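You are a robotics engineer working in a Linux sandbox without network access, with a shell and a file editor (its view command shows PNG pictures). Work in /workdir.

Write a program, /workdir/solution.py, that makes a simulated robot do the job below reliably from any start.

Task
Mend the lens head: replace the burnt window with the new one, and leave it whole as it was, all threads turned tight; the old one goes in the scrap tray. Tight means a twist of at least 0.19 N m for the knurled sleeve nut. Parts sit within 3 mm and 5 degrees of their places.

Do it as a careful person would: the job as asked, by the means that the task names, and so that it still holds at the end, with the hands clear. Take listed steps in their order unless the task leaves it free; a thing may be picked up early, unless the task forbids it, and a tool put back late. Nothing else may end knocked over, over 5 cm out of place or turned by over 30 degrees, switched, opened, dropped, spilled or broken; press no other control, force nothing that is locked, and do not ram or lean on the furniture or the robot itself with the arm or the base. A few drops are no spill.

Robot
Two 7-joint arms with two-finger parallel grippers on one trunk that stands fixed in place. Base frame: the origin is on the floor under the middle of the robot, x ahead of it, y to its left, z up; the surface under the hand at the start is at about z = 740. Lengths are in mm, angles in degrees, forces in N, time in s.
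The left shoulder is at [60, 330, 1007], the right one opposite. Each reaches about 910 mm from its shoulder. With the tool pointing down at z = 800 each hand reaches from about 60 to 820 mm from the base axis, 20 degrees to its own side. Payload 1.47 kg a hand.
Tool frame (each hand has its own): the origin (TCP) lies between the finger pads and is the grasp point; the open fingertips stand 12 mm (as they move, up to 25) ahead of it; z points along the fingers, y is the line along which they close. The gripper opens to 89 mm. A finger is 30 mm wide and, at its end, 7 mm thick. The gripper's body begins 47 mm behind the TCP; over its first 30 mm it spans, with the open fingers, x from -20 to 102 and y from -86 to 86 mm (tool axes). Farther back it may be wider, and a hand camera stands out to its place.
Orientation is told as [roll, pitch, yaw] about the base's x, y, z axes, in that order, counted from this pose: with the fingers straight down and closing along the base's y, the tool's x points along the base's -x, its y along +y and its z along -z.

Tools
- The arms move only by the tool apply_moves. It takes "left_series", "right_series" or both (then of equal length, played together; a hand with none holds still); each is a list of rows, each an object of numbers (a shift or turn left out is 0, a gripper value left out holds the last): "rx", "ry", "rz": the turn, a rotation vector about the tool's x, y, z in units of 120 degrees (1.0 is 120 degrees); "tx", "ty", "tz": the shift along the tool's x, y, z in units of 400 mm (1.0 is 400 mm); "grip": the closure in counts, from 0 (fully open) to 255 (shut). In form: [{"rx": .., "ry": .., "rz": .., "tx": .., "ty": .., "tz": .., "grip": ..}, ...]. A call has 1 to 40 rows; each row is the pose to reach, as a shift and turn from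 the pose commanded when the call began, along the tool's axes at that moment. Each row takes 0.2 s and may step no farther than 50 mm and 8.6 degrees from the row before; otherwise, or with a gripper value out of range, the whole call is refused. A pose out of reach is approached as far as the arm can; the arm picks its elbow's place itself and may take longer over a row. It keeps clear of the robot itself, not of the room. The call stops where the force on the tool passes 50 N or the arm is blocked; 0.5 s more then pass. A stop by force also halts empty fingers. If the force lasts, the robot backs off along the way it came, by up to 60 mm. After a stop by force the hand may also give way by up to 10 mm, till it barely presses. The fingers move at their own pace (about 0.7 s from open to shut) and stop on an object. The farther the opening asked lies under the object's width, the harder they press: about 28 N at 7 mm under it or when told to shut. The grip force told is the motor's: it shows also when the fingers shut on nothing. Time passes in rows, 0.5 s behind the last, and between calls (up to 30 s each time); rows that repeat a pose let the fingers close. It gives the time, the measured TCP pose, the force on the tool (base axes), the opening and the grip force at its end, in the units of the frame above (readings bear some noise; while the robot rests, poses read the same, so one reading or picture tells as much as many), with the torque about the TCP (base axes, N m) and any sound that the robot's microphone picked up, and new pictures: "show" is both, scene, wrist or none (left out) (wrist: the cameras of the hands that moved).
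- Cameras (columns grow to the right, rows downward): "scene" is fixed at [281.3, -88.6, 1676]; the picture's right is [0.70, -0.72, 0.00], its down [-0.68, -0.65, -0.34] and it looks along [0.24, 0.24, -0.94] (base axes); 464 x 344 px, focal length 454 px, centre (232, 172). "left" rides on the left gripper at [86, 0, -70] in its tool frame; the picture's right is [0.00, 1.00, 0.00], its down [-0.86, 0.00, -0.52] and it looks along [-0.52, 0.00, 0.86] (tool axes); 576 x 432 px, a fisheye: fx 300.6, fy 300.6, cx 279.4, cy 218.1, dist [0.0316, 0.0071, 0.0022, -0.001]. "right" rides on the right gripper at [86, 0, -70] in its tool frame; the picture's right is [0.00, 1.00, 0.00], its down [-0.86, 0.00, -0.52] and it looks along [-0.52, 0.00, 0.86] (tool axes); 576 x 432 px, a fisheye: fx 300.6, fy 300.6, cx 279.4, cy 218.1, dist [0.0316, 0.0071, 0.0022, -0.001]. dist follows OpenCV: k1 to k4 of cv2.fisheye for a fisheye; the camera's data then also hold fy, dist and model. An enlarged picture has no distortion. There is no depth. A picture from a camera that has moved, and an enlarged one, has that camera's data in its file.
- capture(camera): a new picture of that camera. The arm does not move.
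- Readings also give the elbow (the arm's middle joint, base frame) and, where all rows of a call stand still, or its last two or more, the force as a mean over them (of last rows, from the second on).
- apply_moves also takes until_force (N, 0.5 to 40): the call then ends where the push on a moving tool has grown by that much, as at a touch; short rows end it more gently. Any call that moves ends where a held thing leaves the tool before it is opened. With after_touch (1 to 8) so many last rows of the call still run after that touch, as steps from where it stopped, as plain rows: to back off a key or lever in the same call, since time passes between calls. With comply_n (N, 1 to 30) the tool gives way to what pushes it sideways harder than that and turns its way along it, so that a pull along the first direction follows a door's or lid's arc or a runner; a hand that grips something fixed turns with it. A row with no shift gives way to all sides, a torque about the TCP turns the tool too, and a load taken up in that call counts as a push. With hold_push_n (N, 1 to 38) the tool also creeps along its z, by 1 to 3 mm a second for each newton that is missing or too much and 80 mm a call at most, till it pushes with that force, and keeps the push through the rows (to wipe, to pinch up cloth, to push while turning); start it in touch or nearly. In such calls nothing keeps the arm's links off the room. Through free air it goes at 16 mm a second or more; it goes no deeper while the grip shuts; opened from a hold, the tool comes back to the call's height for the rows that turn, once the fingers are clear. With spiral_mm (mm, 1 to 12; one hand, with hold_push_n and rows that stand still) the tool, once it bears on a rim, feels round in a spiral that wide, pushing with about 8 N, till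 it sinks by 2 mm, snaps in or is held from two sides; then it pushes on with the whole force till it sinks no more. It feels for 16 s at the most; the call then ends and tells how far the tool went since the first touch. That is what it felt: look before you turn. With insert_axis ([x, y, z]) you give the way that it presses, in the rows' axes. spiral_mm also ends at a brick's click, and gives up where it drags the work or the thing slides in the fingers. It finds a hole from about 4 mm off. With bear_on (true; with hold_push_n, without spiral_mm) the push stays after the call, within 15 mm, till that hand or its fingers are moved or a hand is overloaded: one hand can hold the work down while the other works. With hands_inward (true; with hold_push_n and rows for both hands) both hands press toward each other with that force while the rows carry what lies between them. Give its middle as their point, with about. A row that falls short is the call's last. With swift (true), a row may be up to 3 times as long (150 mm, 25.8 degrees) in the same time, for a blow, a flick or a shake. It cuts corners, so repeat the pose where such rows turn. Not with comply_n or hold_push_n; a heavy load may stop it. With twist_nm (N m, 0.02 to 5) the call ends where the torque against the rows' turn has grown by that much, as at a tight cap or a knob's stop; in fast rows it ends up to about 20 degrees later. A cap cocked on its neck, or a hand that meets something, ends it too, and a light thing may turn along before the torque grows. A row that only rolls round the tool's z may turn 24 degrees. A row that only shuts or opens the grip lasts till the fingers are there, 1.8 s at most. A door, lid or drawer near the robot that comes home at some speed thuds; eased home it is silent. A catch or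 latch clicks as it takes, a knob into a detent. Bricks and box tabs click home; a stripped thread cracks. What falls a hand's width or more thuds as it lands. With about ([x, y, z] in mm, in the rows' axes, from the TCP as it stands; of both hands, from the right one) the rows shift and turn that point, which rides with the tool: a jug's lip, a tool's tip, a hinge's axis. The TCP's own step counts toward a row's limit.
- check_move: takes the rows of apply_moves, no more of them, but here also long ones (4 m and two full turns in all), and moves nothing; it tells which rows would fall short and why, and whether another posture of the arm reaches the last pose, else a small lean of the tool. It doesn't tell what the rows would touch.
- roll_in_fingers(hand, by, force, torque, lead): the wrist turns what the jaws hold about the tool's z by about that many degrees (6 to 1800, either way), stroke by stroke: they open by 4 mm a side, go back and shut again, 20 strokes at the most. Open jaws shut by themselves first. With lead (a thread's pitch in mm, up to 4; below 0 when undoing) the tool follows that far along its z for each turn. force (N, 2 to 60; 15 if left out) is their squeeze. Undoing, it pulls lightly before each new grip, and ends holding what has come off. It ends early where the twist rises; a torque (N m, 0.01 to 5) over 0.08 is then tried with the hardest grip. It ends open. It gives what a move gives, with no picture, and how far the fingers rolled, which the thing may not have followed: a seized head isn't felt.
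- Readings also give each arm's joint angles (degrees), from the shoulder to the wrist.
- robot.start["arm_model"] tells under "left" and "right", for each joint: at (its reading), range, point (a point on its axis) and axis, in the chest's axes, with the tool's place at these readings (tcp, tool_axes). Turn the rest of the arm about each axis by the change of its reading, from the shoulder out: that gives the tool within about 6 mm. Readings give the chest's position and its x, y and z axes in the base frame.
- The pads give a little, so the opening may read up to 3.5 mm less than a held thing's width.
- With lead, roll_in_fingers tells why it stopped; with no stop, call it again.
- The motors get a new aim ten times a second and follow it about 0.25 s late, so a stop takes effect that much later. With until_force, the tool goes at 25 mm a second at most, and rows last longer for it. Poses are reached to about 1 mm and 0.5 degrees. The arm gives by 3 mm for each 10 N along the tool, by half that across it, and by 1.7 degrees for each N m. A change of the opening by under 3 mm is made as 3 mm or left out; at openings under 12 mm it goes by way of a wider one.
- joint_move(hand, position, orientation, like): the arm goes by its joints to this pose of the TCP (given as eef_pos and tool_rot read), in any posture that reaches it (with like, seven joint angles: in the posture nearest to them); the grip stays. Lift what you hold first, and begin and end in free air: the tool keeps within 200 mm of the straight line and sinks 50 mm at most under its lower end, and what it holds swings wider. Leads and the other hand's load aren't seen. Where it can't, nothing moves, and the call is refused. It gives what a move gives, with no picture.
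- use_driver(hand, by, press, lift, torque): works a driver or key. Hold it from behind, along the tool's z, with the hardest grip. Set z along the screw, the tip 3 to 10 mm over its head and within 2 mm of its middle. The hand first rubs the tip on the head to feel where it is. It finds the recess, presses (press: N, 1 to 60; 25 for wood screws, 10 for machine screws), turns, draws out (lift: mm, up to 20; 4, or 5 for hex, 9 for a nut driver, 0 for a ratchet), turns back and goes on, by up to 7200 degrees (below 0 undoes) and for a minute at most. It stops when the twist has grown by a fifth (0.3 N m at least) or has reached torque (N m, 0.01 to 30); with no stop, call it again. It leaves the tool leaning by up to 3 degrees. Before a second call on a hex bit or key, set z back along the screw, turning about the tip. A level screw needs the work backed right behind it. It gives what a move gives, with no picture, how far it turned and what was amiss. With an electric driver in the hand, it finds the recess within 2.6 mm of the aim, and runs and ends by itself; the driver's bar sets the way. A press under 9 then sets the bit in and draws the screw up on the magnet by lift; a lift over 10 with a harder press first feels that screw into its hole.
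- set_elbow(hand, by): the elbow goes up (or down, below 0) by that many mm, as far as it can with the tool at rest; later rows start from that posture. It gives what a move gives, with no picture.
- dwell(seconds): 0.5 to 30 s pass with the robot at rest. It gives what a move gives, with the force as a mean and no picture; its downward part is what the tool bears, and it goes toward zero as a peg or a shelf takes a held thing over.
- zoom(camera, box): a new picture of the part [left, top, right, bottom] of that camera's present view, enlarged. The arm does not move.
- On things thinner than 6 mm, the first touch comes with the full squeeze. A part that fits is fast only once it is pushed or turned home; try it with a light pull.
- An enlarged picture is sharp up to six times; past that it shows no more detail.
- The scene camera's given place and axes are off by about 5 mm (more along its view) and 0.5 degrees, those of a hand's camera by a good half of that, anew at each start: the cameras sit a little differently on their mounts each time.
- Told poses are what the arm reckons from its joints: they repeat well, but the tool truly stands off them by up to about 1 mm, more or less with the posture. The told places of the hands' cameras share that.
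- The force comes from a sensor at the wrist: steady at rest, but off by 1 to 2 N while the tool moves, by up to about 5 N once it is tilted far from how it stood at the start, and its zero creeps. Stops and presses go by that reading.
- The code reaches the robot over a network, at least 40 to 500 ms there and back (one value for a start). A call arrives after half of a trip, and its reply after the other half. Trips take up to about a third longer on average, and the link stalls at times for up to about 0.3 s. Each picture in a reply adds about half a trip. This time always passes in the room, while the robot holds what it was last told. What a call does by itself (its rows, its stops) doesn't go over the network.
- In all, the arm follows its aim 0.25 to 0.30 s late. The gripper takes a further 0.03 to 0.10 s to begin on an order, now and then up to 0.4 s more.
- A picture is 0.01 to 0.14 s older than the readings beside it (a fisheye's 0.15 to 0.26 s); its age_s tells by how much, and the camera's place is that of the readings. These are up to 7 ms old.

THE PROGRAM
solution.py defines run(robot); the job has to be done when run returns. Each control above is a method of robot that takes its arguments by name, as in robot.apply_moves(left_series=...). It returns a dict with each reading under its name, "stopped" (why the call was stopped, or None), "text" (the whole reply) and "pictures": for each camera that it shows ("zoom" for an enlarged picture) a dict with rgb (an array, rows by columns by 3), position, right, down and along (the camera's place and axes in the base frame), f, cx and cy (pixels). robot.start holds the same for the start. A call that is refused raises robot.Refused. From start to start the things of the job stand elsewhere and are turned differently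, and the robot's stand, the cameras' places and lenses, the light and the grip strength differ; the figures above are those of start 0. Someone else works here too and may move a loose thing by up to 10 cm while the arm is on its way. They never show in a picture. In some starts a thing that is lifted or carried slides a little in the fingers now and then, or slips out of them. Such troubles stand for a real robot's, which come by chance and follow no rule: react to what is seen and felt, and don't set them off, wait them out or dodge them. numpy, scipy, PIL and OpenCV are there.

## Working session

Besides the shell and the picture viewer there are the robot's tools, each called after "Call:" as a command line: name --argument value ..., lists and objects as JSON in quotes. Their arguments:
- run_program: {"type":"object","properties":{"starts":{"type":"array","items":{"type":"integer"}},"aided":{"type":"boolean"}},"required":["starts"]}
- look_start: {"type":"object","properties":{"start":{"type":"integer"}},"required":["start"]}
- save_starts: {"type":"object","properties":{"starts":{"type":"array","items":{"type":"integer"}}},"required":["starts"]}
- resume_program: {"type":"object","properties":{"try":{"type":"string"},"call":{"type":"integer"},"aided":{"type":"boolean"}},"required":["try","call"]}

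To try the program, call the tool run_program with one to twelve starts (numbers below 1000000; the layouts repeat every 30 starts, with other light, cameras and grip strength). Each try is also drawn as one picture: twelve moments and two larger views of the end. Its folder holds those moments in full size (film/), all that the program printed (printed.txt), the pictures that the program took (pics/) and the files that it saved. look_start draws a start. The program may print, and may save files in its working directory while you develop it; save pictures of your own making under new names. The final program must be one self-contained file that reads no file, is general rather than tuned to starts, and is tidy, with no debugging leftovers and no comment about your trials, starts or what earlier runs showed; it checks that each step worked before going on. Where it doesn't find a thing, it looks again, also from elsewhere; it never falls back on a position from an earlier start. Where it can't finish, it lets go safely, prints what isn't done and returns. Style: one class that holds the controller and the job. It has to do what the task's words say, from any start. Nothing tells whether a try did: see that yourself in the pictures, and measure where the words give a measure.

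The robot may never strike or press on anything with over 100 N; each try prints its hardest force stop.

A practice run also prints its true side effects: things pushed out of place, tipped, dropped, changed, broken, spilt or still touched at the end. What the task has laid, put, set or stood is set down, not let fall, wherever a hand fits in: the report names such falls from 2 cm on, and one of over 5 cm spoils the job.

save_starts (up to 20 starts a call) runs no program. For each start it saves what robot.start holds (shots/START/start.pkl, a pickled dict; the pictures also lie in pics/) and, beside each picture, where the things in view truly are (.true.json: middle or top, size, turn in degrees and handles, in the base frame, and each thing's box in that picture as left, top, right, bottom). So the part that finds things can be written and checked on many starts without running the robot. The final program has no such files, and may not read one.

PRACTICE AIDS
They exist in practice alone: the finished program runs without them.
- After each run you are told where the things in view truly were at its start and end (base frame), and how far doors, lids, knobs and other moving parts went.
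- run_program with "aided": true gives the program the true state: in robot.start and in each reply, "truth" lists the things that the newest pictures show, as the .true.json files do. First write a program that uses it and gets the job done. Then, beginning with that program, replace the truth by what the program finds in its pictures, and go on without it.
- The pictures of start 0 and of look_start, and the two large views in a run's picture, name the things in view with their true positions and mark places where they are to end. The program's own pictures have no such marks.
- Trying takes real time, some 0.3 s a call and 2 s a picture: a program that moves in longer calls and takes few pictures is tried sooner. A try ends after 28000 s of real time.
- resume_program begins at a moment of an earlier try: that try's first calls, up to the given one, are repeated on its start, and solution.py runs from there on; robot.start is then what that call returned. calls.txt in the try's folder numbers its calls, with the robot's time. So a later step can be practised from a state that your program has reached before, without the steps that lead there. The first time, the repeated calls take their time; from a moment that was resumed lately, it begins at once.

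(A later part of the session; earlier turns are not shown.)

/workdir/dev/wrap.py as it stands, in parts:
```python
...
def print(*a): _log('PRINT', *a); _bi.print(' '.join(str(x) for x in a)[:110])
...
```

Call:
run_program --starts '[57,51,87,52,50,27,55,56]' --aided true

```text
start 57: the program ran to its end; ended at 398 s after 258 calls; force stops 0; side effects: none; picture: runs/050_start57/film.png
truly, at the start (base frame, mm): new window middle [499.0, -195.0, 761.0], turned -72.0 degrees; copper nozzle middle [417.0, -20.0, 868.0], turned -90.0 degrees; knurled sleeve nut middle [417.0, -20.0, 840.0], turned -90.0 degrees; scrap tray top [427.0, 225.0, 756.0], turned -90.0 degrees; lens head middle [417.0, -20.0, 791.0], turned -90.0 degrees; scrap tray middle [427.0, 225.0, 766.0], turned -90.0 degrees; teal kit board middle [382.0, -20.0, 746.0], turned -90.0 degrees; lens head leaflet middle [656.0, 21.0, 873.0], turned -94.0 degrees
truly, at the end (base frame, mm): new window middle [308.0, -22.0, 761.0], turned -74.0 degrees; copper nozzle middle [417.0, -20.0, 868.0], turned -90.0 degrees; knurled sleeve nut middle [417.0, -20.0, 840.0], turned -90.0 degrees; scrap tray top [427.0, 225.0, 756.0], turned -90.0 degrees; scrap tray middle [427.0, 225.0, 766.0], turned -90.0 degrees; blue t-shirt middle [593.0, -521.0, 786.0], its own corners (two of the hem, then the upper outer ends) [[636.0, -423.0, 742.0], [618.0, -455.0, 741.0], [554.0, -424.0, 771.0], [568.0, -425.0, 744.0]], the middle of its top edge [572.0, -579.0, 819.0], 12% lying open
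Taking stock again: the right hand was stopped: stopped in row 6 (right hand): the held thing left the tool; t
Taking stock again: staged 2
Taking stock again: staged 3
Taking stock again: staged 4
Not done: the burnt window is not in the scrap tray; the new window is not in the head; the sleeve nut is not

start 51: the program ran to its end; ended at 623 s after 299 calls; force stops 0; side effects: none; picture: runs/050_start51/film.png
truly, at the start (base frame, mm): new window middle [575.0, -183.0, 761.0], turned -26.0 degrees; copper nozzle middle [517.0, -20.0, 868.0], turned -90.0 degrees; knurled sleeve nut middle [517.0, -20.0, 840.0], turned -90.0 degrees; scrap tray top [527.0, 225.0, 756.0], turned -90.0 degrees; scrap tray middle [527.0, 225.0, 766.0], turned -90.0 degrees; lens head middle [517.0, -20.0, 791.0], turned -90.0 degrees; teal kit board middle [482.0, -20.0, 746.0], turned -90.0 degrees; lens head leaflet middle [788.0, -71.0, 873.0], turned -103.0 degrees
truly, at the end (base frame, mm): new window middle [335.0, -85.0, 750.0], turned -108.0 degrees; copper nozzle middle [517.0, -20.0, 868.0], turned -90.0 degrees; knurled sleeve nut middle [517.0, -20.0, 840.0], turned -90.0 degrees; scrap tray top [527.0, 225.0, 756.0], turned -90.0 degrees; scrap tray middle [527.0, 225.0, 766.0], turned -90.0 degrees
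Taking stock again: the right hand was stopped: stopped in row 15 (right hand): the held thing left the tool; 
Taking stock again: staged 2
Taking stock again: staged 3
Taking stock again: staged 4
Taking stock again: the right hand was stopped: stopped in row 9 (right hand): the held thing left the tool; t
Not done: the burnt window is not in the scrap tray; the new window is not in the head; the sleeve nut is not

start 87: the program ran to its end; ended at 417 s after 274 calls; force stops 0; side effects: none; picture: runs/050_start87/film.png
truly, at the start (base frame, mm): new window middle [499.0, -195.0, 761.0], turned -72.0 degrees; copper nozzle middle [417.0, -20.0, 868.0], turned -90.0 degrees; knurled sleeve nut middle [417.0, -20.0, 840.0], turned -90.0 degrees; scrap tray top [427.0, 225.0, 756.0], turned -90.0 degrees; scrap tray middle [427.0, 225.0, 766.0], turned -90.0 degrees; lens head middle [417.0, -20.0, 791.0], turned -90.0 degrees; teal kit board middle [382.0, -20.0, 746.0], turned -90.0 degrees; lens head leaflet middle [656.0, 21.0, 873.0], turned -94.0 degrees
truly, at the end (base frame, mm): new window middle [309.0, -15.0, 761.0], turned 94.0 degrees; copper nozzle middle [417.0, -20.0, 868.0], turned -90.0 degrees; knurled sleeve nut middle [417.0, -20.0, 840.0], turned -90.0 degrees; scrap tray top [427.0, 225.0, 756.0], turned -90.0 degrees; scrap tray middle [427.0, 225.0, 766.0], turned -90.0 degrees; blue t-shirt middle [593.0, -521.0, 786.0], its own corners (two of the hem, then the upper outer ends) [[636.0, -423.0, 742.0], [618.0, -455.0, 741.0], [554.0, -424.0, 771.0], [568.0, -425.0, 744.0]], the middle of its top edge [572.0, -579.0, 819.0], 12% lying open
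Taking stock again: the new window is not where it was
Taking stock again: staged 1
Taking stock again: staged 2
Taking stock again: staged 3
Taking stock again: staged 4
Not done: the burnt window is not in the scrap tray; the new window is not in the head; the sleeve nut is not

start 52: the program ran to its end; ended at 370 s after 216 calls; force stops 0; side effects: none; picture: runs/050_start52/film.png
truly, at the start (base frame, mm): new window middle [432.0, -322.0, 761.0], turned 65.0 degrees; copper nozzle middle [417.0, -20.0, 868.0], turned -90.0 degrees; knurled sleeve nut middle [417.0, -20.0, 840.0], turned -90.0 degrees; scrap tray top [427.0, 225.0, 756.0], turned -90.0 degrees; scrap tray middle [427.0, 225.0, 766.0], turned -90.0 degrees; lens head middle [417.0, -20.0, 791.0], turned -90.0 degrees; teal kit board middle [382.0, -20.0, 746.0], turned -90.0 degrees; lens head leaflet middle [681.0, -10.0, 873.0], turned -89.0 degrees
truly, at the end (base frame, mm): new window middle [370.0, -379.0, 750.0], turned -14.0 degrees; copper nozzle middle [417.0, -20.0, 868.0], turned -90.0 degrees; knurled sleeve nut middle [417.0, -20.0, 840.0], turned -90.0 degrees; scrap tray top [427.0, 225.0, 756.0], turned -90.0 degrees; scrap tray middle [427.0, 225.0, 766.0], turned -90.0 degrees; blue t-shirt middle [593.0, -521.0, 786.0], its own corners (two of the hem, then the upper outer ends) [[636.0, -423.0, 742.0], [618.0, -455.0, 741.0], [554.0, -424.0, 771.0], [568.0, -425.0, 744.0]], the middle of its top edge [572.0, -579.0, 819.0], 12% lying open
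Taking stock again: staged 1
Taking stock again: staged 2
Taking stock again: staged 3
Taking stock again: staged 4
Not done: the burnt window is not in the scrap tray; the new window is not in the head; the sleeve nut is not

start 50: the program ran to its end; ended at 330 s after 191 calls; force stops 0; side effects: none; picture: runs/050_start50/film.png
truly, at the start (base frame, mm): new window middle [440.0, -355.0, 761.0], turned -38.0 degrees; copper nozzle middle [417.0, -70.0, 868.0], turned -90.0 degrees; knurled sleeve nut middle [417.0, -70.0, 840.0], turned -90.0 degrees; scrap tray top [427.0, 175.0, 756.0], turned -90.0 degrees; scrap tray middle [427.0, 175.0, 766.0], turned -90.0 degrees; lens head middle [417.0, -70.0, 791.0], turned -90.0 degrees; teal kit board middle [382.0, -70.0, 746.0], turned -90.0 degrees; lens head leaflet middle [669.0, -129.0, 873.0], turned -94.0 degrees
truly, at the end (base frame, mm): new window middle [301.0, -67.0, 761.0], turned -1.0 degrees; copper nozzle middle [417.0, -70.0, 868.0], turned -90.0 degrees; knurled sleeve nut middle [417.0, -70.0, 840.0], turned -90.0 degrees; scrap tray top [427.0, 175.0, 756.0], turned -90.0 degrees; scrap tray middle [427.0, 175.0, 766.0], turned -90.0 degrees; blue t-shirt middle [594.0, -571.0, 786.0], its own corners (two of the hem, then the upper outer ends) [[636.0, -473.0, 742.0], [618.0, -505.0, 741.0], [554.0, -474.0, 771.0], [568.0, -475.0, 744.0]], the middle of its top edge [572.0, -629.0, 819.0], 12% lying open; lens head middle [417.0, -70.0, 791.0], turned -90.0 degrees; teal kit board middle [382.0, -70.0, 746.0], turned -90.0 degrees
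Taking stock again: staged 1
Taking stock again: staged 2
Taking stock again: staged 3
Taking stock again: staged 4
Not done: the burnt window is not in the scrap tray; the new window is not in the head; the sleeve nut is not

start 27: the program ran to its end; ended at 371 s after 209 calls; force stops 0; side effects: none; picture: runs/050_start27/film.png
truly, at the start (base frame, mm): new window middle [499.0, -195.0, 761.0], turned -72.0 degrees; copper nozzle middle [417.0, -20.0, 868.0], turned -90.0 degrees; knurled sleeve nut middle [417.0, -20.0, 840.0], turned -90.0 degrees; scrap tray top [427.0, 225.0, 756.0], turned -90.0 degrees; scrap tray middle [427.0, 225.0, 766.0], turned -90.0 degrees; lens head middle [417.0, -20.0, 791.0], turned -90.0 degrees; lens head leaflet middle [656.0, 20.0, 873.0], turned -94.0 degrees; teal kit board middle [382.0, -20.0, 746.0], turned -90.0 degrees
truly, at the end (base frame, mm): new window middle [242.0, -245.0, 750.0], turned -7.0 degrees; copper nozzle middle [417.0, -20.0, 868.0], turned -90.0 degrees; knurled sleeve nut middle [417.0, -20.0, 840.0], turned -90.0 degrees; scrap tray top [427.0, 225.0, 756.0], turned -90.0 degrees; scrap tray middle [427.0, 225.0, 766.0], turned -90.0 degrees; blue t-shirt middle [593.0, -521.0, 786.0], its own corners (two of the hem, then the upper outer ends) [[636.0, -423.0, 742.0], [617.0, -455.0, 741.0], [553.0, -424.0, 771.0], [567.0, -425.0, 744.0]], the middle of its top edge [572.0, -580.0, 819.0], 12% lying open
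Taking stock again: staged 1
Taking stock again: staged 2
Taking stock again: staged 3
Taking stock again: staged 4
Not done: the burnt window is not in the scrap tray; the new window is not in the head; the sleeve nut is not

start 55: the program ran to its end; ended at 365 s after 216 calls; force stops 0; side effects: none; picture: runs/050_start55/film.png
truly, at the start (base frame, mm): new window middle [405.0, -131.0, 761.0], turned 65.0 degrees; copper nozzle middle [467.0, -20.0, 868.0], turned -90.0 degrees; knurled sleeve nut middle [467.0, -20.0, 840.0], turned -90.0 degrees; scrap tray top [477.0, 225.0, 756.0], turned -90.0 degrees; lens head middle [467.0, -20.0, 791.0], turned -90.0 degrees; teal kit board middle [432.0, -20.0, 746.0], turned -90.0 degrees; scrap tray middle [477.0, 225.0, 766.0], turned -90.0 degrees; lens head leaflet middle [722.0, -25.0, 873.0], turned -98.0 degrees
truly, at the end (base frame, mm): new window middle [354.0, 12.0, 761.0], turned -83.0 degrees; copper nozzle middle [467.0, -20.0, 868.0], turned -90.0 degrees; knurled sleeve nut middle [467.0, -20.0, 840.0], turned -90.0 degrees; scrap tray top [477.0, 225.0, 756.0], turned -90.0 degrees; scrap tray middle [477.0, 225.0, 766.0], turned -90.0 degrees; blue t-shirt middle [643.0, -521.0, 786.0], its own corners (two of the hem, then the upper outer ends) [[686.0, -423.0, 742.0], [668.0, -455.0, 741.0], [604.0, -424.0, 771.0], [618.0, -425.0, 744.0]], the middle of its top edge [622.0, -579.0, 819.0], 12% lying open
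Taking stock again: staged 1
Taking stock again: staged 2
Taking stock again: staged 3
Taking stock again: staged 4
Not done: the burnt window is not in the scrap tray; the new window is not in the head; the sleeve nut is not

start 56: the program ran to its end; ended at 598 s after 360 calls; force stops 0; side effects: none; picture: runs/050_start56/film.png
truly, at the start (base frame, mm): new window middle [545.0, -426.0, 761.0], turned -164.0 degrees; copper nozzle middle [517.0, -120.0, 868.0], turned -90.0 degrees; knurled sleeve nut middle [517.0, -120.0, 840.0], turned -90.0 degrees; scrap tray top [527.0, 125.0, 756.0], turned -90.0 degrees; scrap tray middle [527.0, 125.0, 766.0], turned -90.0 degrees; lens head middle [517.0, -120.0, 791.0], turned -90.0 degrees; teal kit board middle [482.0, -120.0, 746.0], turned -90.0 degrees; lens head leaflet middle [759.0, -182.0, 873.0], turned -92.0 degrees
truly, at the end (base frame, mm): new window middle [487.0, -380.0, 761.0], turned 74.0 degrees; copper nozzle middle [517.0, -120.0, 868.0], turned -90.0 degrees; knurled sleeve nut middle [517.0, -120.0, 840.0], turned -90.0 degrees; scrap tray top [527.0, 125.0, 756.0], turned -90.0 degrees; lens head middle [517.0, -120.0, 791.0], turned -90.0 degrees; teal kit board middle [482.0, -120.0, 746.0], turned -90.0 degrees; scrap tray middle [527.0, 125.0, 766.0], turned -90.0 degrees
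Taking stock again: the new window is not where it was
Taking stock again: staged 1
Taking stock again: the right hand was stopped: stopped in row 9 (right hand): the held thing left the tool; t
Taking stock again: the new window is not in the fingers as it was
Taking stock again: staged 2
Taking stock again: staged 3
Taking stock again: staged 4
Taking stock again: the right hand was stopped: stopped in row 9 (right hand): the held thing left the tool; t
Not done: the burnt window is not in the scrap tray; the new window is not in the head; the sleeve nut is not
```

```bash
cd /workdir; grep -c "leaflet \[" runs/050_*/log.txt; for r in runs/050_*; do grep "END" $r/log.txt | grep -o "'lens head leaflet': ([^)]*)" ; done; cp dev/mender.py solution.py; python -c "import ast;ast.parse(open('solution.py').read())"; awk 'length>120' solution.py | wc -l; python -m pyflakes solution.py 2>&1 | head; grep -n "open(\|truth\|pickle" solution.py
```

```text
runs/050_start27/log.txt:0
runs/050_start50/log.txt:0
runs/050_start51/log.txt:0
runs/050_start52/log.txt:0
runs/050_start55/log.txt:0
runs/050_start56/log.txt:0
runs/050_start57/log.txt:0
runs/050_start87/log.txt:0
'lens head leaflet': ([656.0, 20.0, 873.0], 0, -94.0)
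'lens head leaflet': ([669.0, -129.0, 873.0], 0, -94.0)
'lens head leaflet': ([788.0, -71.0, 873.0], 0, -103.0)
'lens head leaflet': ([681.0, -10.0, 873.0], 0, -89.0)
'lens head leaflet': ([722.0, -25.0, 873.0], 0, -98.0)
'lens head leaflet': ([759.0, -182.0, 873.0], 0, -92.0)
'lens head leaflet': ([656.0, 21.0, 873.0], 0, -94.0)
'lens head leaflet': ([656.0, 21.0, 873.0], 0, -94.0)
0
python3.13: No module named pyflakes
```

Call:
run_program --starts '[7020,7021,7022,7023,7024,7025,7026,7027,7028,7029,7047,7046]'

```text
start 7020: the program ran to its end; ended at 434 s after 224 calls; force stops 0; side effects: none; picture: runs/051_start7020/film.png
truly, at the start (base frame, mm): new window middle [574.0, -103.0, 761.0], turned -99.0 degrees; copper nozzle middle [517.0, 30.0, 868.0], turned -90.0 degrees; knurled sleeve nut middle [517.0, 30.0, 840.0], turned -90.0 degrees; scrap tray top [527.0, 275.0, 756.0], turned -90.0 degrees; scrap tray middle [527.0, 275.0, 766.0], turned -90.0 degrees; lens head middle [517.0, 30.0, 791.0], turned -90.0 degrees; teal kit board middle [482.0, 30.0, 746.0], turned -90.0 degrees; lens head leaflet middle [808.0, 2.0, 873.0], turned -98.0 degrees
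truly, at the end (base frame, mm): copper nozzle middle [517.0, 29.0, 868.0], turned -90.0 degrees; knurled sleeve nut middle [517.0, 29.0, 840.0], turned -66.0 degrees; burnt window middle [526.0, 273.0, 765.0], turned -88.0 degrees; scrap tray top [527.0, 275.0, 756.0], turned -90.0 degrees; scrap tray middle [527.0, 275.0, 766.0], turned -90.0 degrees
The lens head is mended.

start 7021: the program ran to its end; ended at 347 s after 237 calls; force stops 0; side effects: none; picture: runs/051_start7021/film.png
truly, at the start (base frame, mm): new window middle [482.0, -236.0, 761.0], turned 150.0 degrees; copper nozzle middle [467.0, 30.0, 868.0], turned -90.0 degrees; knurled sleeve nut middle [467.0, 30.0, 840.0], turned -90.0 degrees; scrap tray top [477.0, 275.0, 756.0], turned -90.0 degrees; scrap tray middle [477.0, 275.0, 766.0], turned -90.0 degrees; lens head middle [467.0, 30.0, 791.0], turned -90.0 degrees; teal kit board middle [432.0, 30.0, 746.0], turned -90.0 degrees; lens head leaflet middle [756.0, 63.0, 873.0], turned -86.0 degrees
truly, at the end (base frame, mm): copper nozzle middle [467.0, 29.0, 868.0], turned -90.0 degrees; knurled sleeve nut middle [467.0, 30.0, 840.0], turned -71.0 degrees; burnt window middle [478.0, 273.0, 765.0], turned -90.0 degrees; scrap tray top [477.0, 275.0, 756.0], turned -90.0 degrees; scrap tray middle [477.0, 275.0, 766.0], turned -90.0 degrees; blue t-shirt middle [643.0, -471.0, 786.0], its own corners (two of the hem, then the upper outer ends) [[686.0, -373.0, 742.0], [667.0, -405.0, 741.0], [603.0, -374.0, 771.0], [617.0, -375.0, 744.0]], the middle of its top edge [622.0, -530.0, 819.0], 12% lying open
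The lens head is mended.

start 7022: the program ran to its end; ended at 414 s after 257 calls; force stops 0; side effects: none; picture: runs/051_start7022/film.png
truly, at the start (base frame, mm): new window middle [523.0, -318.0, 761.0], turned 60.0 degrees; copper nozzle middle [467.0, -70.0, 868.0], turned -90.0 degrees; knurled sleeve nut middle [467.0, -70.0, 840.0], turned -90.0 degrees; scrap tray top [477.0, 175.0, 756.0], turned -90.0 degrees; scrap tray middle [477.0, 175.0, 766.0], turned -90.0 degrees; lens head middle [467.0, -70.0, 791.0], turned -90.0 degrees; teal kit board middle [432.0, -70.0, 746.0], turned -90.0 degrees; lens head leaflet middle [715.0, -119.0, 873.0], turned -80.0 degrees
truly, at the end (base frame, mm): air ring middle [467.0, -70.0, 847.0], turned -90.0 degrees; copper nozzle middle [467.0, -70.0, 868.0], turned -90.0 degrees; knurled sleeve nut middle [467.0, -70.0, 840.0], turned 129.0 degrees; burnt window middle [477.0, 175.0, 765.0], turned -90.0 degrees; scrap tray top [477.0, 175.0, 756.0], turned -90.0 degrees; scrap tray middle [477.0, 175.0, 766.0], turned -90.0 degrees; lens head middle [467.0, -70.0, 791.0], turned -90.0 degrees
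Taking stock again: the right hand was stopped: stopped in row 13 (right hand): the held thing left the tool; the commanded pose is now the measured one
The lens head is mended.

start 7023: the program ran to its end; ended at 363 s after 230 calls; force stops 0; side effects: none; picture: runs/051_start7023/film.png
truly, at the start (base frame, mm): new window middle [382.0, -245.0, 761.0], turned 125.0 degrees; copper nozzle middle [417.0, 30.0, 868.0], turned -90.0 degrees; knurled sleeve nut middle [417.0, 30.0, 840.0], turned -90.0 degrees; scrap tray top [427.0, 275.0, 756.0], turned -90.0 degrees; scrap tray middle [427.0, 275.0, 766.0], turned -90.0 degrees; lens head middle [417.0, 30.0, 791.0], turned -90.0 degrees; teal kit board middle [382.0, 30.0, 746.0], turned -90.0 degrees; lens head leaflet middle [713.0, 37.0, 873.0], turned -73.0 degrees; blue t-shirt middle [593.0, -471.0, 786.0], its own corners (two of the hem, then the upper outer ends) [[636.0, -373.0, 742.0], [618.0, -405.0, 741.0], [554.0, -374.0, 771.0], [568.0, -375.0, 744.0]], the middle of its top edge [572.0, -529.0, 819.0], 12% lying open
truly, at the end (base frame, mm): copper nozzle middle [418.0, 30.0, 868.0], turned -109.0 degrees; knurled sleeve nut middle [418.0, 30.0, 840.0], turned -68.0 degrees; burnt window middle [429.0, 273.0, 765.0], turned -87.0 degrees; scrap tray top [427.0, 275.0, 756.0], turned -90.0 degrees; scrap tray middle [427.0, 275.0, 766.0], turned -90.0 degrees; blue t-shirt middle [593.0, -471.0, 786.0], its own corners (two of the hem, then the upper outer ends) [[636.0, -373.0, 742.0], [618.0, -405.0, 741.0], [554.0, -374.0, 771.0], [568.0, -375.0, 744.0]], the middle of its top edge [572.0, -529.0, 819.0], 12% lying open
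The lens head is mended.

start 7024: the program ran to its end; ended at 399 s after 226 calls; force stops 0; side effects: none; picture: runs/051_start7024/film.png
truly, at the start (base frame, mm): new window middle [412.0, -224.0, 761.0], turned 103.0 degrees; copper nozzle middle [467.0, 30.0, 868.0], turned -90.0 degrees; knurled sleeve nut middle [467.0, 30.0, 840.0], turned -90.0 degrees; scrap tray top [477.0, 275.0, 756.0], turned -90.0 degrees; scrap tray middle [477.0, 275.0, 766.0], turned -90.0 degrees; lens head middle [467.0, 30.0, 791.0], turned -90.0 degrees; teal kit board middle [432.0, 30.0, 746.0], turned -90.0 degrees; lens head leaflet middle [712.0, 4.0, 873.0], turned -103.0 degrees
truly, at the end (base frame, mm): copper nozzle middle [467.0, 30.0, 868.0], turned -90.0 degrees; knurled sleeve nut middle [467.0, 30.0, 840.0], turned -69.0 degrees; burnt window middle [477.0, 273.0, 765.0], turned -90.0 degrees; scrap tray top [477.0, 275.0, 756.0], turned -90.0 degrees; scrap tray middle [477.0, 275.0, 766.0], turned -90.0 degrees; blue t-shirt middle [643.0, -471.0, 786.0], its own corners (two of the hem, then the upper outer ends) [[686.0, -373.0, 742.0], [667.0, -405.0, 741.0], [603.0, -374.0, 771.0], [617.0, -375.0, 744.0]], the middle of its top edge [622.0, -530.0, 819.0], 12% lying open
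The lens head is mended.

start 7025: the program ran to its end; ended at 397 s after 228 calls; force stops 0; side effects: none; picture: runs/051_start7025/film.png
truly, at the start (base frame, mm): new window middle [373.0, -126.0, 761.0], turned -142.0 degrees; copper nozzle middle [417.0, 30.0, 868.0], turned -90.0 degrees; knurled sleeve nut middle [417.0, 30.0, 840.0], turned -90.0 degrees; scrap tray top [427.0, 275.0, 756.0], turned -90.0 degrees; lens head middle [417.0, 30.0, 791.0], turned -90.0 degrees; teal kit board middle [382.0, 30.0, 746.0], turned -90.0 degrees; lens head leaflet middle [654.0, 32.0, 873.0], turned -100.0 degrees; scrap tray middle [427.0, 275.0, 766.0], turned -90.0 degrees; blue t-shirt middle [593.0, -471.0, 786.0], its own corners (two of the hem, then the upper outer ends) [[636.0, -373.0, 742.0], [618.0, -405.0, 741.0], [554.0, -374.0, 771.0], [568.0, -375.0, 744.0]], the middle of its top edge [572.0, -529.0, 819.0], 12% lying open
truly, at the end (base frame, mm): copper nozzle middle [417.0, 30.0, 868.0], turned -90.0 degrees; knurled sleeve nut middle [417.0, 30.0, 840.0], turned -67.0 degrees; burnt window middle [426.0, 274.0, 765.0], turned -90.0 degrees; scrap tray top [427.0, 275.0, 756.0], turned -90.0 degrees; scrap tray middle [427.0, 275.0, 766.0], turned -90.0 degrees; blue t-shirt middle [593.0, -471.0, 786.0], its own corners (two of the hem, then the upper outer ends) [[636.0, -373.0, 742.0], [618.0, -405.0, 741.0], [554.0, -374.0, 771.0], [568.0, -375.0, 744.0]], the middle of its top edge [572.0, -529.0, 819.0], 12% lying open
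The lens head is mended.

start 7026: the program ran to its end; ended at 443 s after 228 calls; force stops 0; side effects: none; picture: runs/051_start7026/film.png
truly, at the start (base frame, mm): new window middle [641.0, -246.0, 761.0], turned 45.0 degrees; copper nozzle middle [567.0, -20.0, 868.0], turned -90.0 degrees; knurled sleeve nut middle [567.0, -20.0, 840.0], turned -90.0 degrees; scrap tray top [577.0, 225.0, 756.0], turned -90.0 degrees; scrap tray middle [577.0, 225.0, 766.0], turned -90.0 degrees; lens head middle [567.0, -20.0, 791.0], turned -90.0 degrees; teal kit board middle [532.0, -20.0, 746.0], turned -90.0 degrees
truly, at the end (base frame, mm): copper nozzle middle [566.0, -23.0, 868.0], turned -90.0 degrees; knurled sleeve nut middle [565.0, -22.0, 840.0], turned -5.0 degrees; burnt window middle [578.0, 224.0, 765.0], turned -89.0 degrees; scrap tray top [577.0, 225.0, 756.0], turned -90.0 degrees; scrap tray middle [577.0, 225.0, 766.0], turned -90.0 degrees
The lens head is mended.

start 7027: the program ran to its end; ended at 382 s after 242 calls; force stops 0; side effects: none; picture: runs/051_start7027/film.png
truly, at the start (base frame, mm): new window middle [530.0, -222.0, 761.0], turned -99.0 degrees; copper nozzle middle [517.0, -120.0, 868.0], turned -90.0 degrees; knurled sleeve nut middle [517.0, -120.0, 840.0], turned -90.0 degrees; scrap tray top [527.0, 125.0, 756.0], turned -90.0 degrees; lens head middle [517.0, -120.0, 791.0], turned -90.0 degrees; scrap tray middle [527.0, 125.0, 766.0], turned -90.0 degrees; teal kit board middle [482.0, -120.0, 746.0], turned -90.0 degrees
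truly, at the end (base frame, mm): copper nozzle middle [518.0, -120.0, 868.0], turned -90.0 degrees; knurled sleeve nut middle [518.0, -120.0, 840.0], turned -39.0 degrees; burnt window middle [529.0, 123.0, 765.0], turned -90.0 degrees; scrap tray top [527.0, 125.0, 756.0], turned -90.0 degrees; lens head middle [518.0, -120.0, 791.0], turned -90.0 degrees; teal kit board middle [482.0, -120.0, 746.0], turned -90.0 degrees; scrap tray middle [527.0, 125.0, 766.0], turned -90.0 degrees
The lens head is mended.

start 7028: the program ran to its end; ended at 452 s after 279 calls; force stops 0; side effects: none; picture: runs/051_start7028/film.png
truly, at the start (base frame, mm): new window middle [468.0, -295.0, 761.0], turned 48.0 degrees; copper nozzle middle [517.0, -70.0, 868.0], turned -90.0 degrees; knurled sleeve nut middle [517.0, -70.0, 840.0], turned -90.0 degrees; scrap tray top [527.0, 175.0, 756.0], turned -90.0 degrees; scrap tray middle [527.0, 175.0, 766.0], turned -90.0 degrees; lens head middle [517.0, -70.0, 791.0], turned -90.0 degrees; teal kit board middle [482.0, -70.0, 746.0], turned -90.0 degrees; lens head leaflet middle [781.0, -126.0, 873.0], turned -104.0 degrees
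truly, at the end (base frame, mm): copper nozzle middle [517.0, -70.0, 868.0], turned -90.0 degrees; knurled sleeve nut middle [517.0, -70.0, 840.0], turned -37.0 degrees; burnt window middle [528.0, 174.0, 765.0], turned -90.0 degrees; scrap tray top [527.0, 175.0, 756.0], turned -90.0 degrees; scrap tray middle [527.0, 175.0, 766.0], turned -90.0 degrees
Taking stock again: the right hand was stopped: stopped in row 5 (right hand): the held thing left the tool; the commanded pose is now the measured one
Taking stock again: the right hand was stopped: stopped in row 5 (right hand): the held thing left the tool; the commanded pose is now the measured one
The lens head is mended.

start 7029: the program ran to its end; ended at 359 s after 234 calls; force stops 0; side effects: none; picture: runs/051_start7029/film.png
truly, at the start (base frame, mm): new window middle [508.0, -240.0, 761.0], turned -125.0 degrees; copper nozzle middle [567.0, -20.0, 868.0], turned -90.0 degrees; knurled sleeve nut middle [567.0, -20.0, 840.0], turned -90.0 degrees; scrap tray top [577.0, 225.0, 756.0], turned -90.0 degrees; lens head middle [567.0, -20.0, 791.0], turned -90.0 degrees; teal kit board middle [532.0, -20.0, 746.0], turned -90.0 degrees; scrap tray middle [577.0, 225.0, 766.0], turned -90.0 degrees
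truly, at the end (base frame, mm): copper nozzle middle [568.0, -19.0, 868.0], turned -90.0 degrees; knurled sleeve nut middle [567.0, -20.0, 840.0], turned -39.0 degrees; burnt window middle [578.0, 224.0, 765.0], turned -89.0 degrees; scrap tray top [577.0, 225.0, 756.0], turned -90.0 degrees; scrap tray middle [577.0, 225.0, 766.0], turned -90.0 degrees
The lens head is mended.

start 7047: the program ran to its end; ended at 346 s after 231 calls; force stops 0; side effects: none; picture: runs/051_start7047/film.png
truly, at the start (base frame, mm): new window middle [499.0, -195.0, 761.0], turned -72.0 degrees; copper nozzle middle [417.0, -20.0, 868.0], turned -90.0 degrees; knurled sleeve nut middle [417.0, -20.0, 840.0], turned -90.0 degrees; scrap tray top [427.0, 225.0, 756.0], turned -90.0 degrees; scrap tray middle [427.0, 225.0, 766.0], turned -90.0 degrees; lens head middle [417.0, -20.0, 791.0], turned -90.0 degrees; teal kit board middle [382.0, -20.0, 746.0], turned -90.0 degrees; lens head leaflet middle [656.0, 20.0, 873.0], turned -94.0 degrees
truly, at the end (base frame, mm): air ring middle [418.0, -20.0, 847.0], turned -110.0 degrees; copper nozzle middle [418.0, -20.0, 868.0], turned -110.0 degrees; knurled sleeve nut middle [417.0, -20.0, 840.0], turned -67.0 degrees; burnt window middle [428.0, 223.0, 765.0], turned -88.0 degrees; scrap tray top [427.0, 225.0, 756.0], turned -90.0 degrees; scrap tray middle [427.0, 225.0, 766.0], turned -90.0 degrees; blue t-shirt middle [593.0, -521.0, 786.0], its own corners (two of the hem, then the upper outer ends) [[636.0, -423.0, 742.0], [617.0, -455.0, 741.0], [553.0, -424.0, 771.0], [567.0, -425.0, 744.0]], the middle of its top edge [572.0, -580.0, 819.0], 12% lying open
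The lens head is mended.

start 7046: the program ran to its end; ended at 393 s after 230 calls; force stops 0; side effects: none; picture: runs/051_start7046/film.png
truly, at the start (base frame, mm): new window middle [545.0, -426.0, 761.0], turned -164.0 degrees; copper nozzle middle [517.0, -120.0, 868.0], turned -90.0 degrees; knurled sleeve nut middle [517.0, -120.0, 840.0], turned -90.0 degrees; scrap tray top [527.0, 125.0, 756.0], turned -90.0 degrees; scrap tray middle [527.0, 125.0, 766.0], turned -90.0 degrees; lens head middle [517.0, -120.0, 791.0], turned -90.0 degrees; teal kit board middle [482.0, -120.0, 746.0], turned -90.0 degrees
truly, at the end (base frame, mm): copper nozzle middle [517.0, -120.0, 868.0], turned -91.0 degrees; knurled sleeve nut middle [518.0, -120.0, 840.0], turned -40.0 degrees; burnt window middle [528.0, 123.0, 765.0], turned -88.0 degrees; scrap tray top [527.0, 125.0, 756.0], turned -90.0 degrees; lens head middle [518.0, -120.0, 791.0], turned -90.0 degrees; teal kit board middle [482.0, -120.0, 746.0], turned -90.0 degrees; scrap tray middle [527.0, 125.0, 766.0], turned -90.0 degrees
The lens head is mended.
```

```bash
cd /workdir; ls runs/051_start7022; tail -32 runs/051_start7022/calls.txt | cut -c1-200; cat dev/probe439.py
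```

```text
calls.txt
film
film.png
pics
printed.txt
solution.py
226 348.5 s apply_moves
227 349.6 s apply_moves
228 351.2 s apply_moves
229 354.7 s apply_moves
230 355.8 s apply_moves
231 359.3 s apply_moves
232 360.4 s apply_moves
233 362.1 s apply_moves
234 365.6 s apply_moves
235 366.6 s apply_moves
236 370.1 s apply_moves
237 371.7 s apply_moves
238 380.2 s apply_moves
239 381.7 s apply_moves
240 385.2 s apply_moves
241 387.0 s apply_moves
242 393.7 s apply_moves
243 394.8 s apply_moves
244 395.9 s apply_moves
245 396.9 s apply_moves
246 398.0 s apply_moves
247 399.1 s apply_moves
248 400.2 s apply_moves
249 401.9 s apply_moves
250 403.0 s apply_moves
251 405.4 s apply_moves
252 406.5 s apply_moves
253 406.7 s zoom
254 409.2 s dwell
255 410.3 s apply_moves
256 411.7 s apply_moves
257 414.4 s apply_moves
import numpy as np
def show(tag, r):
    print(tag, {k: r[k] for k in r if k.startswith('right_') and 'joint' not in k}, r.get('time_s'), r.get('stopped'))
    for t in r.get('truth', []) or []:
        print('   ', {k: t[k] for k in t if k != 'box'} if isinstance(t, dict) else t)
def run(robot):
    show('start', robot.start)
    print(robot.start.get('text'))
    show('cap', robot.capture(camera='right'))
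    robot.zoom(camera='right', box=[160, 60, 400, 300])
    show('scene', robot.capture(camera='scene'))
```

View /workdir/runs/051_start7022/film.png

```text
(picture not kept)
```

```bash
cd /workdir; cat > solution.py <<'EOF'
def run(robot):
    s = robot.start
    print({k: s[k] for k in s if k.startswith('right_') and 'joint' not in k})
    r = robot.dwell(seconds=1)
    print({k: r[k] for k in r if k.startswith('right_ft')})
EOF
```

```text
(no output)
```

Call:
resume_program --try "051_start7022" --call 248 --aided true

```text
start 7022: the program ran to its end; ended at 402 s after 1 calls; force stops 0; side effects: none; picture: runs/052_start7022/film.png
truly, at the start (base frame, mm): new window middle [523.0, -318.0, 761.0], turned 60.0 degrees; copper nozzle middle [467.0, -70.0, 868.0], turned -90.0 degrees; knurled sleeve nut middle [467.0, -70.0, 840.0], turned -90.0 degrees; scrap tray top [477.0, 175.0, 756.0], turned -90.0 degrees; scrap tray middle [477.0, 175.0, 766.0], turned -90.0 degrees; lens head middle [467.0, -70.0, 791.0], turned -90.0 degrees; teal kit board middle [432.0, -70.0, 746.0], turned -90.0 degrees; lens head leaflet middle [715.0, -119.0, 873.0], turned -80.0 degrees
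truly, at the end (base frame, mm): new window middle [467.0, -70.0, 834.0], turned 60.0 degrees; copper nozzle middle [467.0, -70.0, 868.0], turned -90.0 degrees; knurled sleeve nut middle [467.0, -70.0, 840.0], turned 129.0 degrees; burnt window middle [477.0, 175.0, 765.0], turned -90.0 degrees; scrap tray top [477.0, 175.0, 756.0], turned -90.0 degrees; lens head middle [467.0, -70.0, 791.0], turned -90.0 degrees; teal kit board middle [432.0, -70.0, 746.0], turned -90.0 degrees; lens head leaflet middle [715.0, -119.0, 873.0], turned -80.0 degrees; scrap tray middle [477.0, 175.0, 766.0], turned -90.0 degrees
{'right_eef_pos': [466.6, -70.0, 852.8], 'right_tool_rot': [0.0, 0.0, 112.6], 'right_ft_force': [-0.2, 0.2, -0.3], 'right_mean force': [-0.01, 0.13, -0.22], 'right_ft_torque': [-0.04, -0.03, 0.01], 'right_finger_gap': 67.7, 'right_finger_force': 0.0, 'right_elbow': [130.0, -237.1, 1280.9]}
{'right_ft_force': [0.0, 0.2, -0.2], 'right_ft_torque': [-0.04, -0.01, 0.0]}
```

```bash
cd /workdir; cp dev/mender.py solution.py; cmp solution.py runs/051_start7022/solution.py && echo restored
```

```text
restored
```

```bash
cd /workdir; cp runs/052_start7022/solution.py solution.py; cat solution.py
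```

```text
def run(robot):
    s = robot.start
    print({k: s[k] for k in s if k.startswith('right_') and 'joint' not in k})
    r = robot.dwell(seconds=1)
    print({k: r[k] for k in r if k.startswith('right_ft')})
```

Call:
resume_program --try "051_start7022" --call 247 --aided true

```text
start 7022: the program ran to its end; ended at 401 s after 1 calls; force stops 0; side effects: lh nut is still touched; picture: runs/053_start7022/film.png
truly, at the start (base frame, mm): new window middle [523.0, -318.0, 761.0], turned 60.0 degrees; copper nozzle middle [467.0, -70.0, 868.0], turned -90.0 degrees; knurled sleeve nut middle [467.0, -70.0, 840.0], turned -90.0 degrees; scrap tray top [477.0, 175.0, 756.0], turned -90.0 degrees; scrap tray middle [477.0, 175.0, 766.0], turned -90.0 degrees; lens head middle [467.0, -70.0, 791.0], turned -90.0 degrees; teal kit board middle [432.0, -70.0, 746.0], turned -90.0 degrees; lens head leaflet middle [715.0, -119.0, 873.0], turned -80.0 degrees
truly, at the end (base frame, mm): new window middle [467.0, -70.0, 834.0], turned 60.0 degrees; copper nozzle middle [467.0, -70.0, 868.0], turned -90.0 degrees; knurled sleeve nut middle [467.0, -70.0, 840.0], turned 129.0 degrees; burnt window middle [477.0, 175.0, 765.0], turned -90.0 degrees; scrap tray top [477.0, 175.0, 756.0], turned -90.0 degrees; lens head middle [467.0, -70.0, 791.0], turned -90.0 degrees; teal kit board middle [432.0, -70.0, 746.0], turned -90.0 degrees; lens head leaflet middle [715.0, -119.0, 873.0], turned -80.0 degrees; scrap tray middle [477.0, 175.0, 766.0], turned -90.0 degrees
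{'right_eef_pos': [466.7, -69.9, 852.8], 'right_tool_rot': [0.0, 0.0, 113.1], 'right_ft_force': [0.2, 0.0, -0.2], 'right_ft_torque': [-0.03, -0.02, 0.31], 'right_finger_gap': 52.6, 'right_finger_force': 27.1, 'right_elbow': [129.9, -237.9, 1281.1]}
{'right_ft_force': [0.2, 0.0, -0.3], 'right_ft_torque': [-0.04, -0.02, 0.31]}
```

```bash
cd /workdir; cp dev/mender.py solution.py; cmp solution.py runs/051_start7022/solution.py && echo restored
```

```text
restored
```

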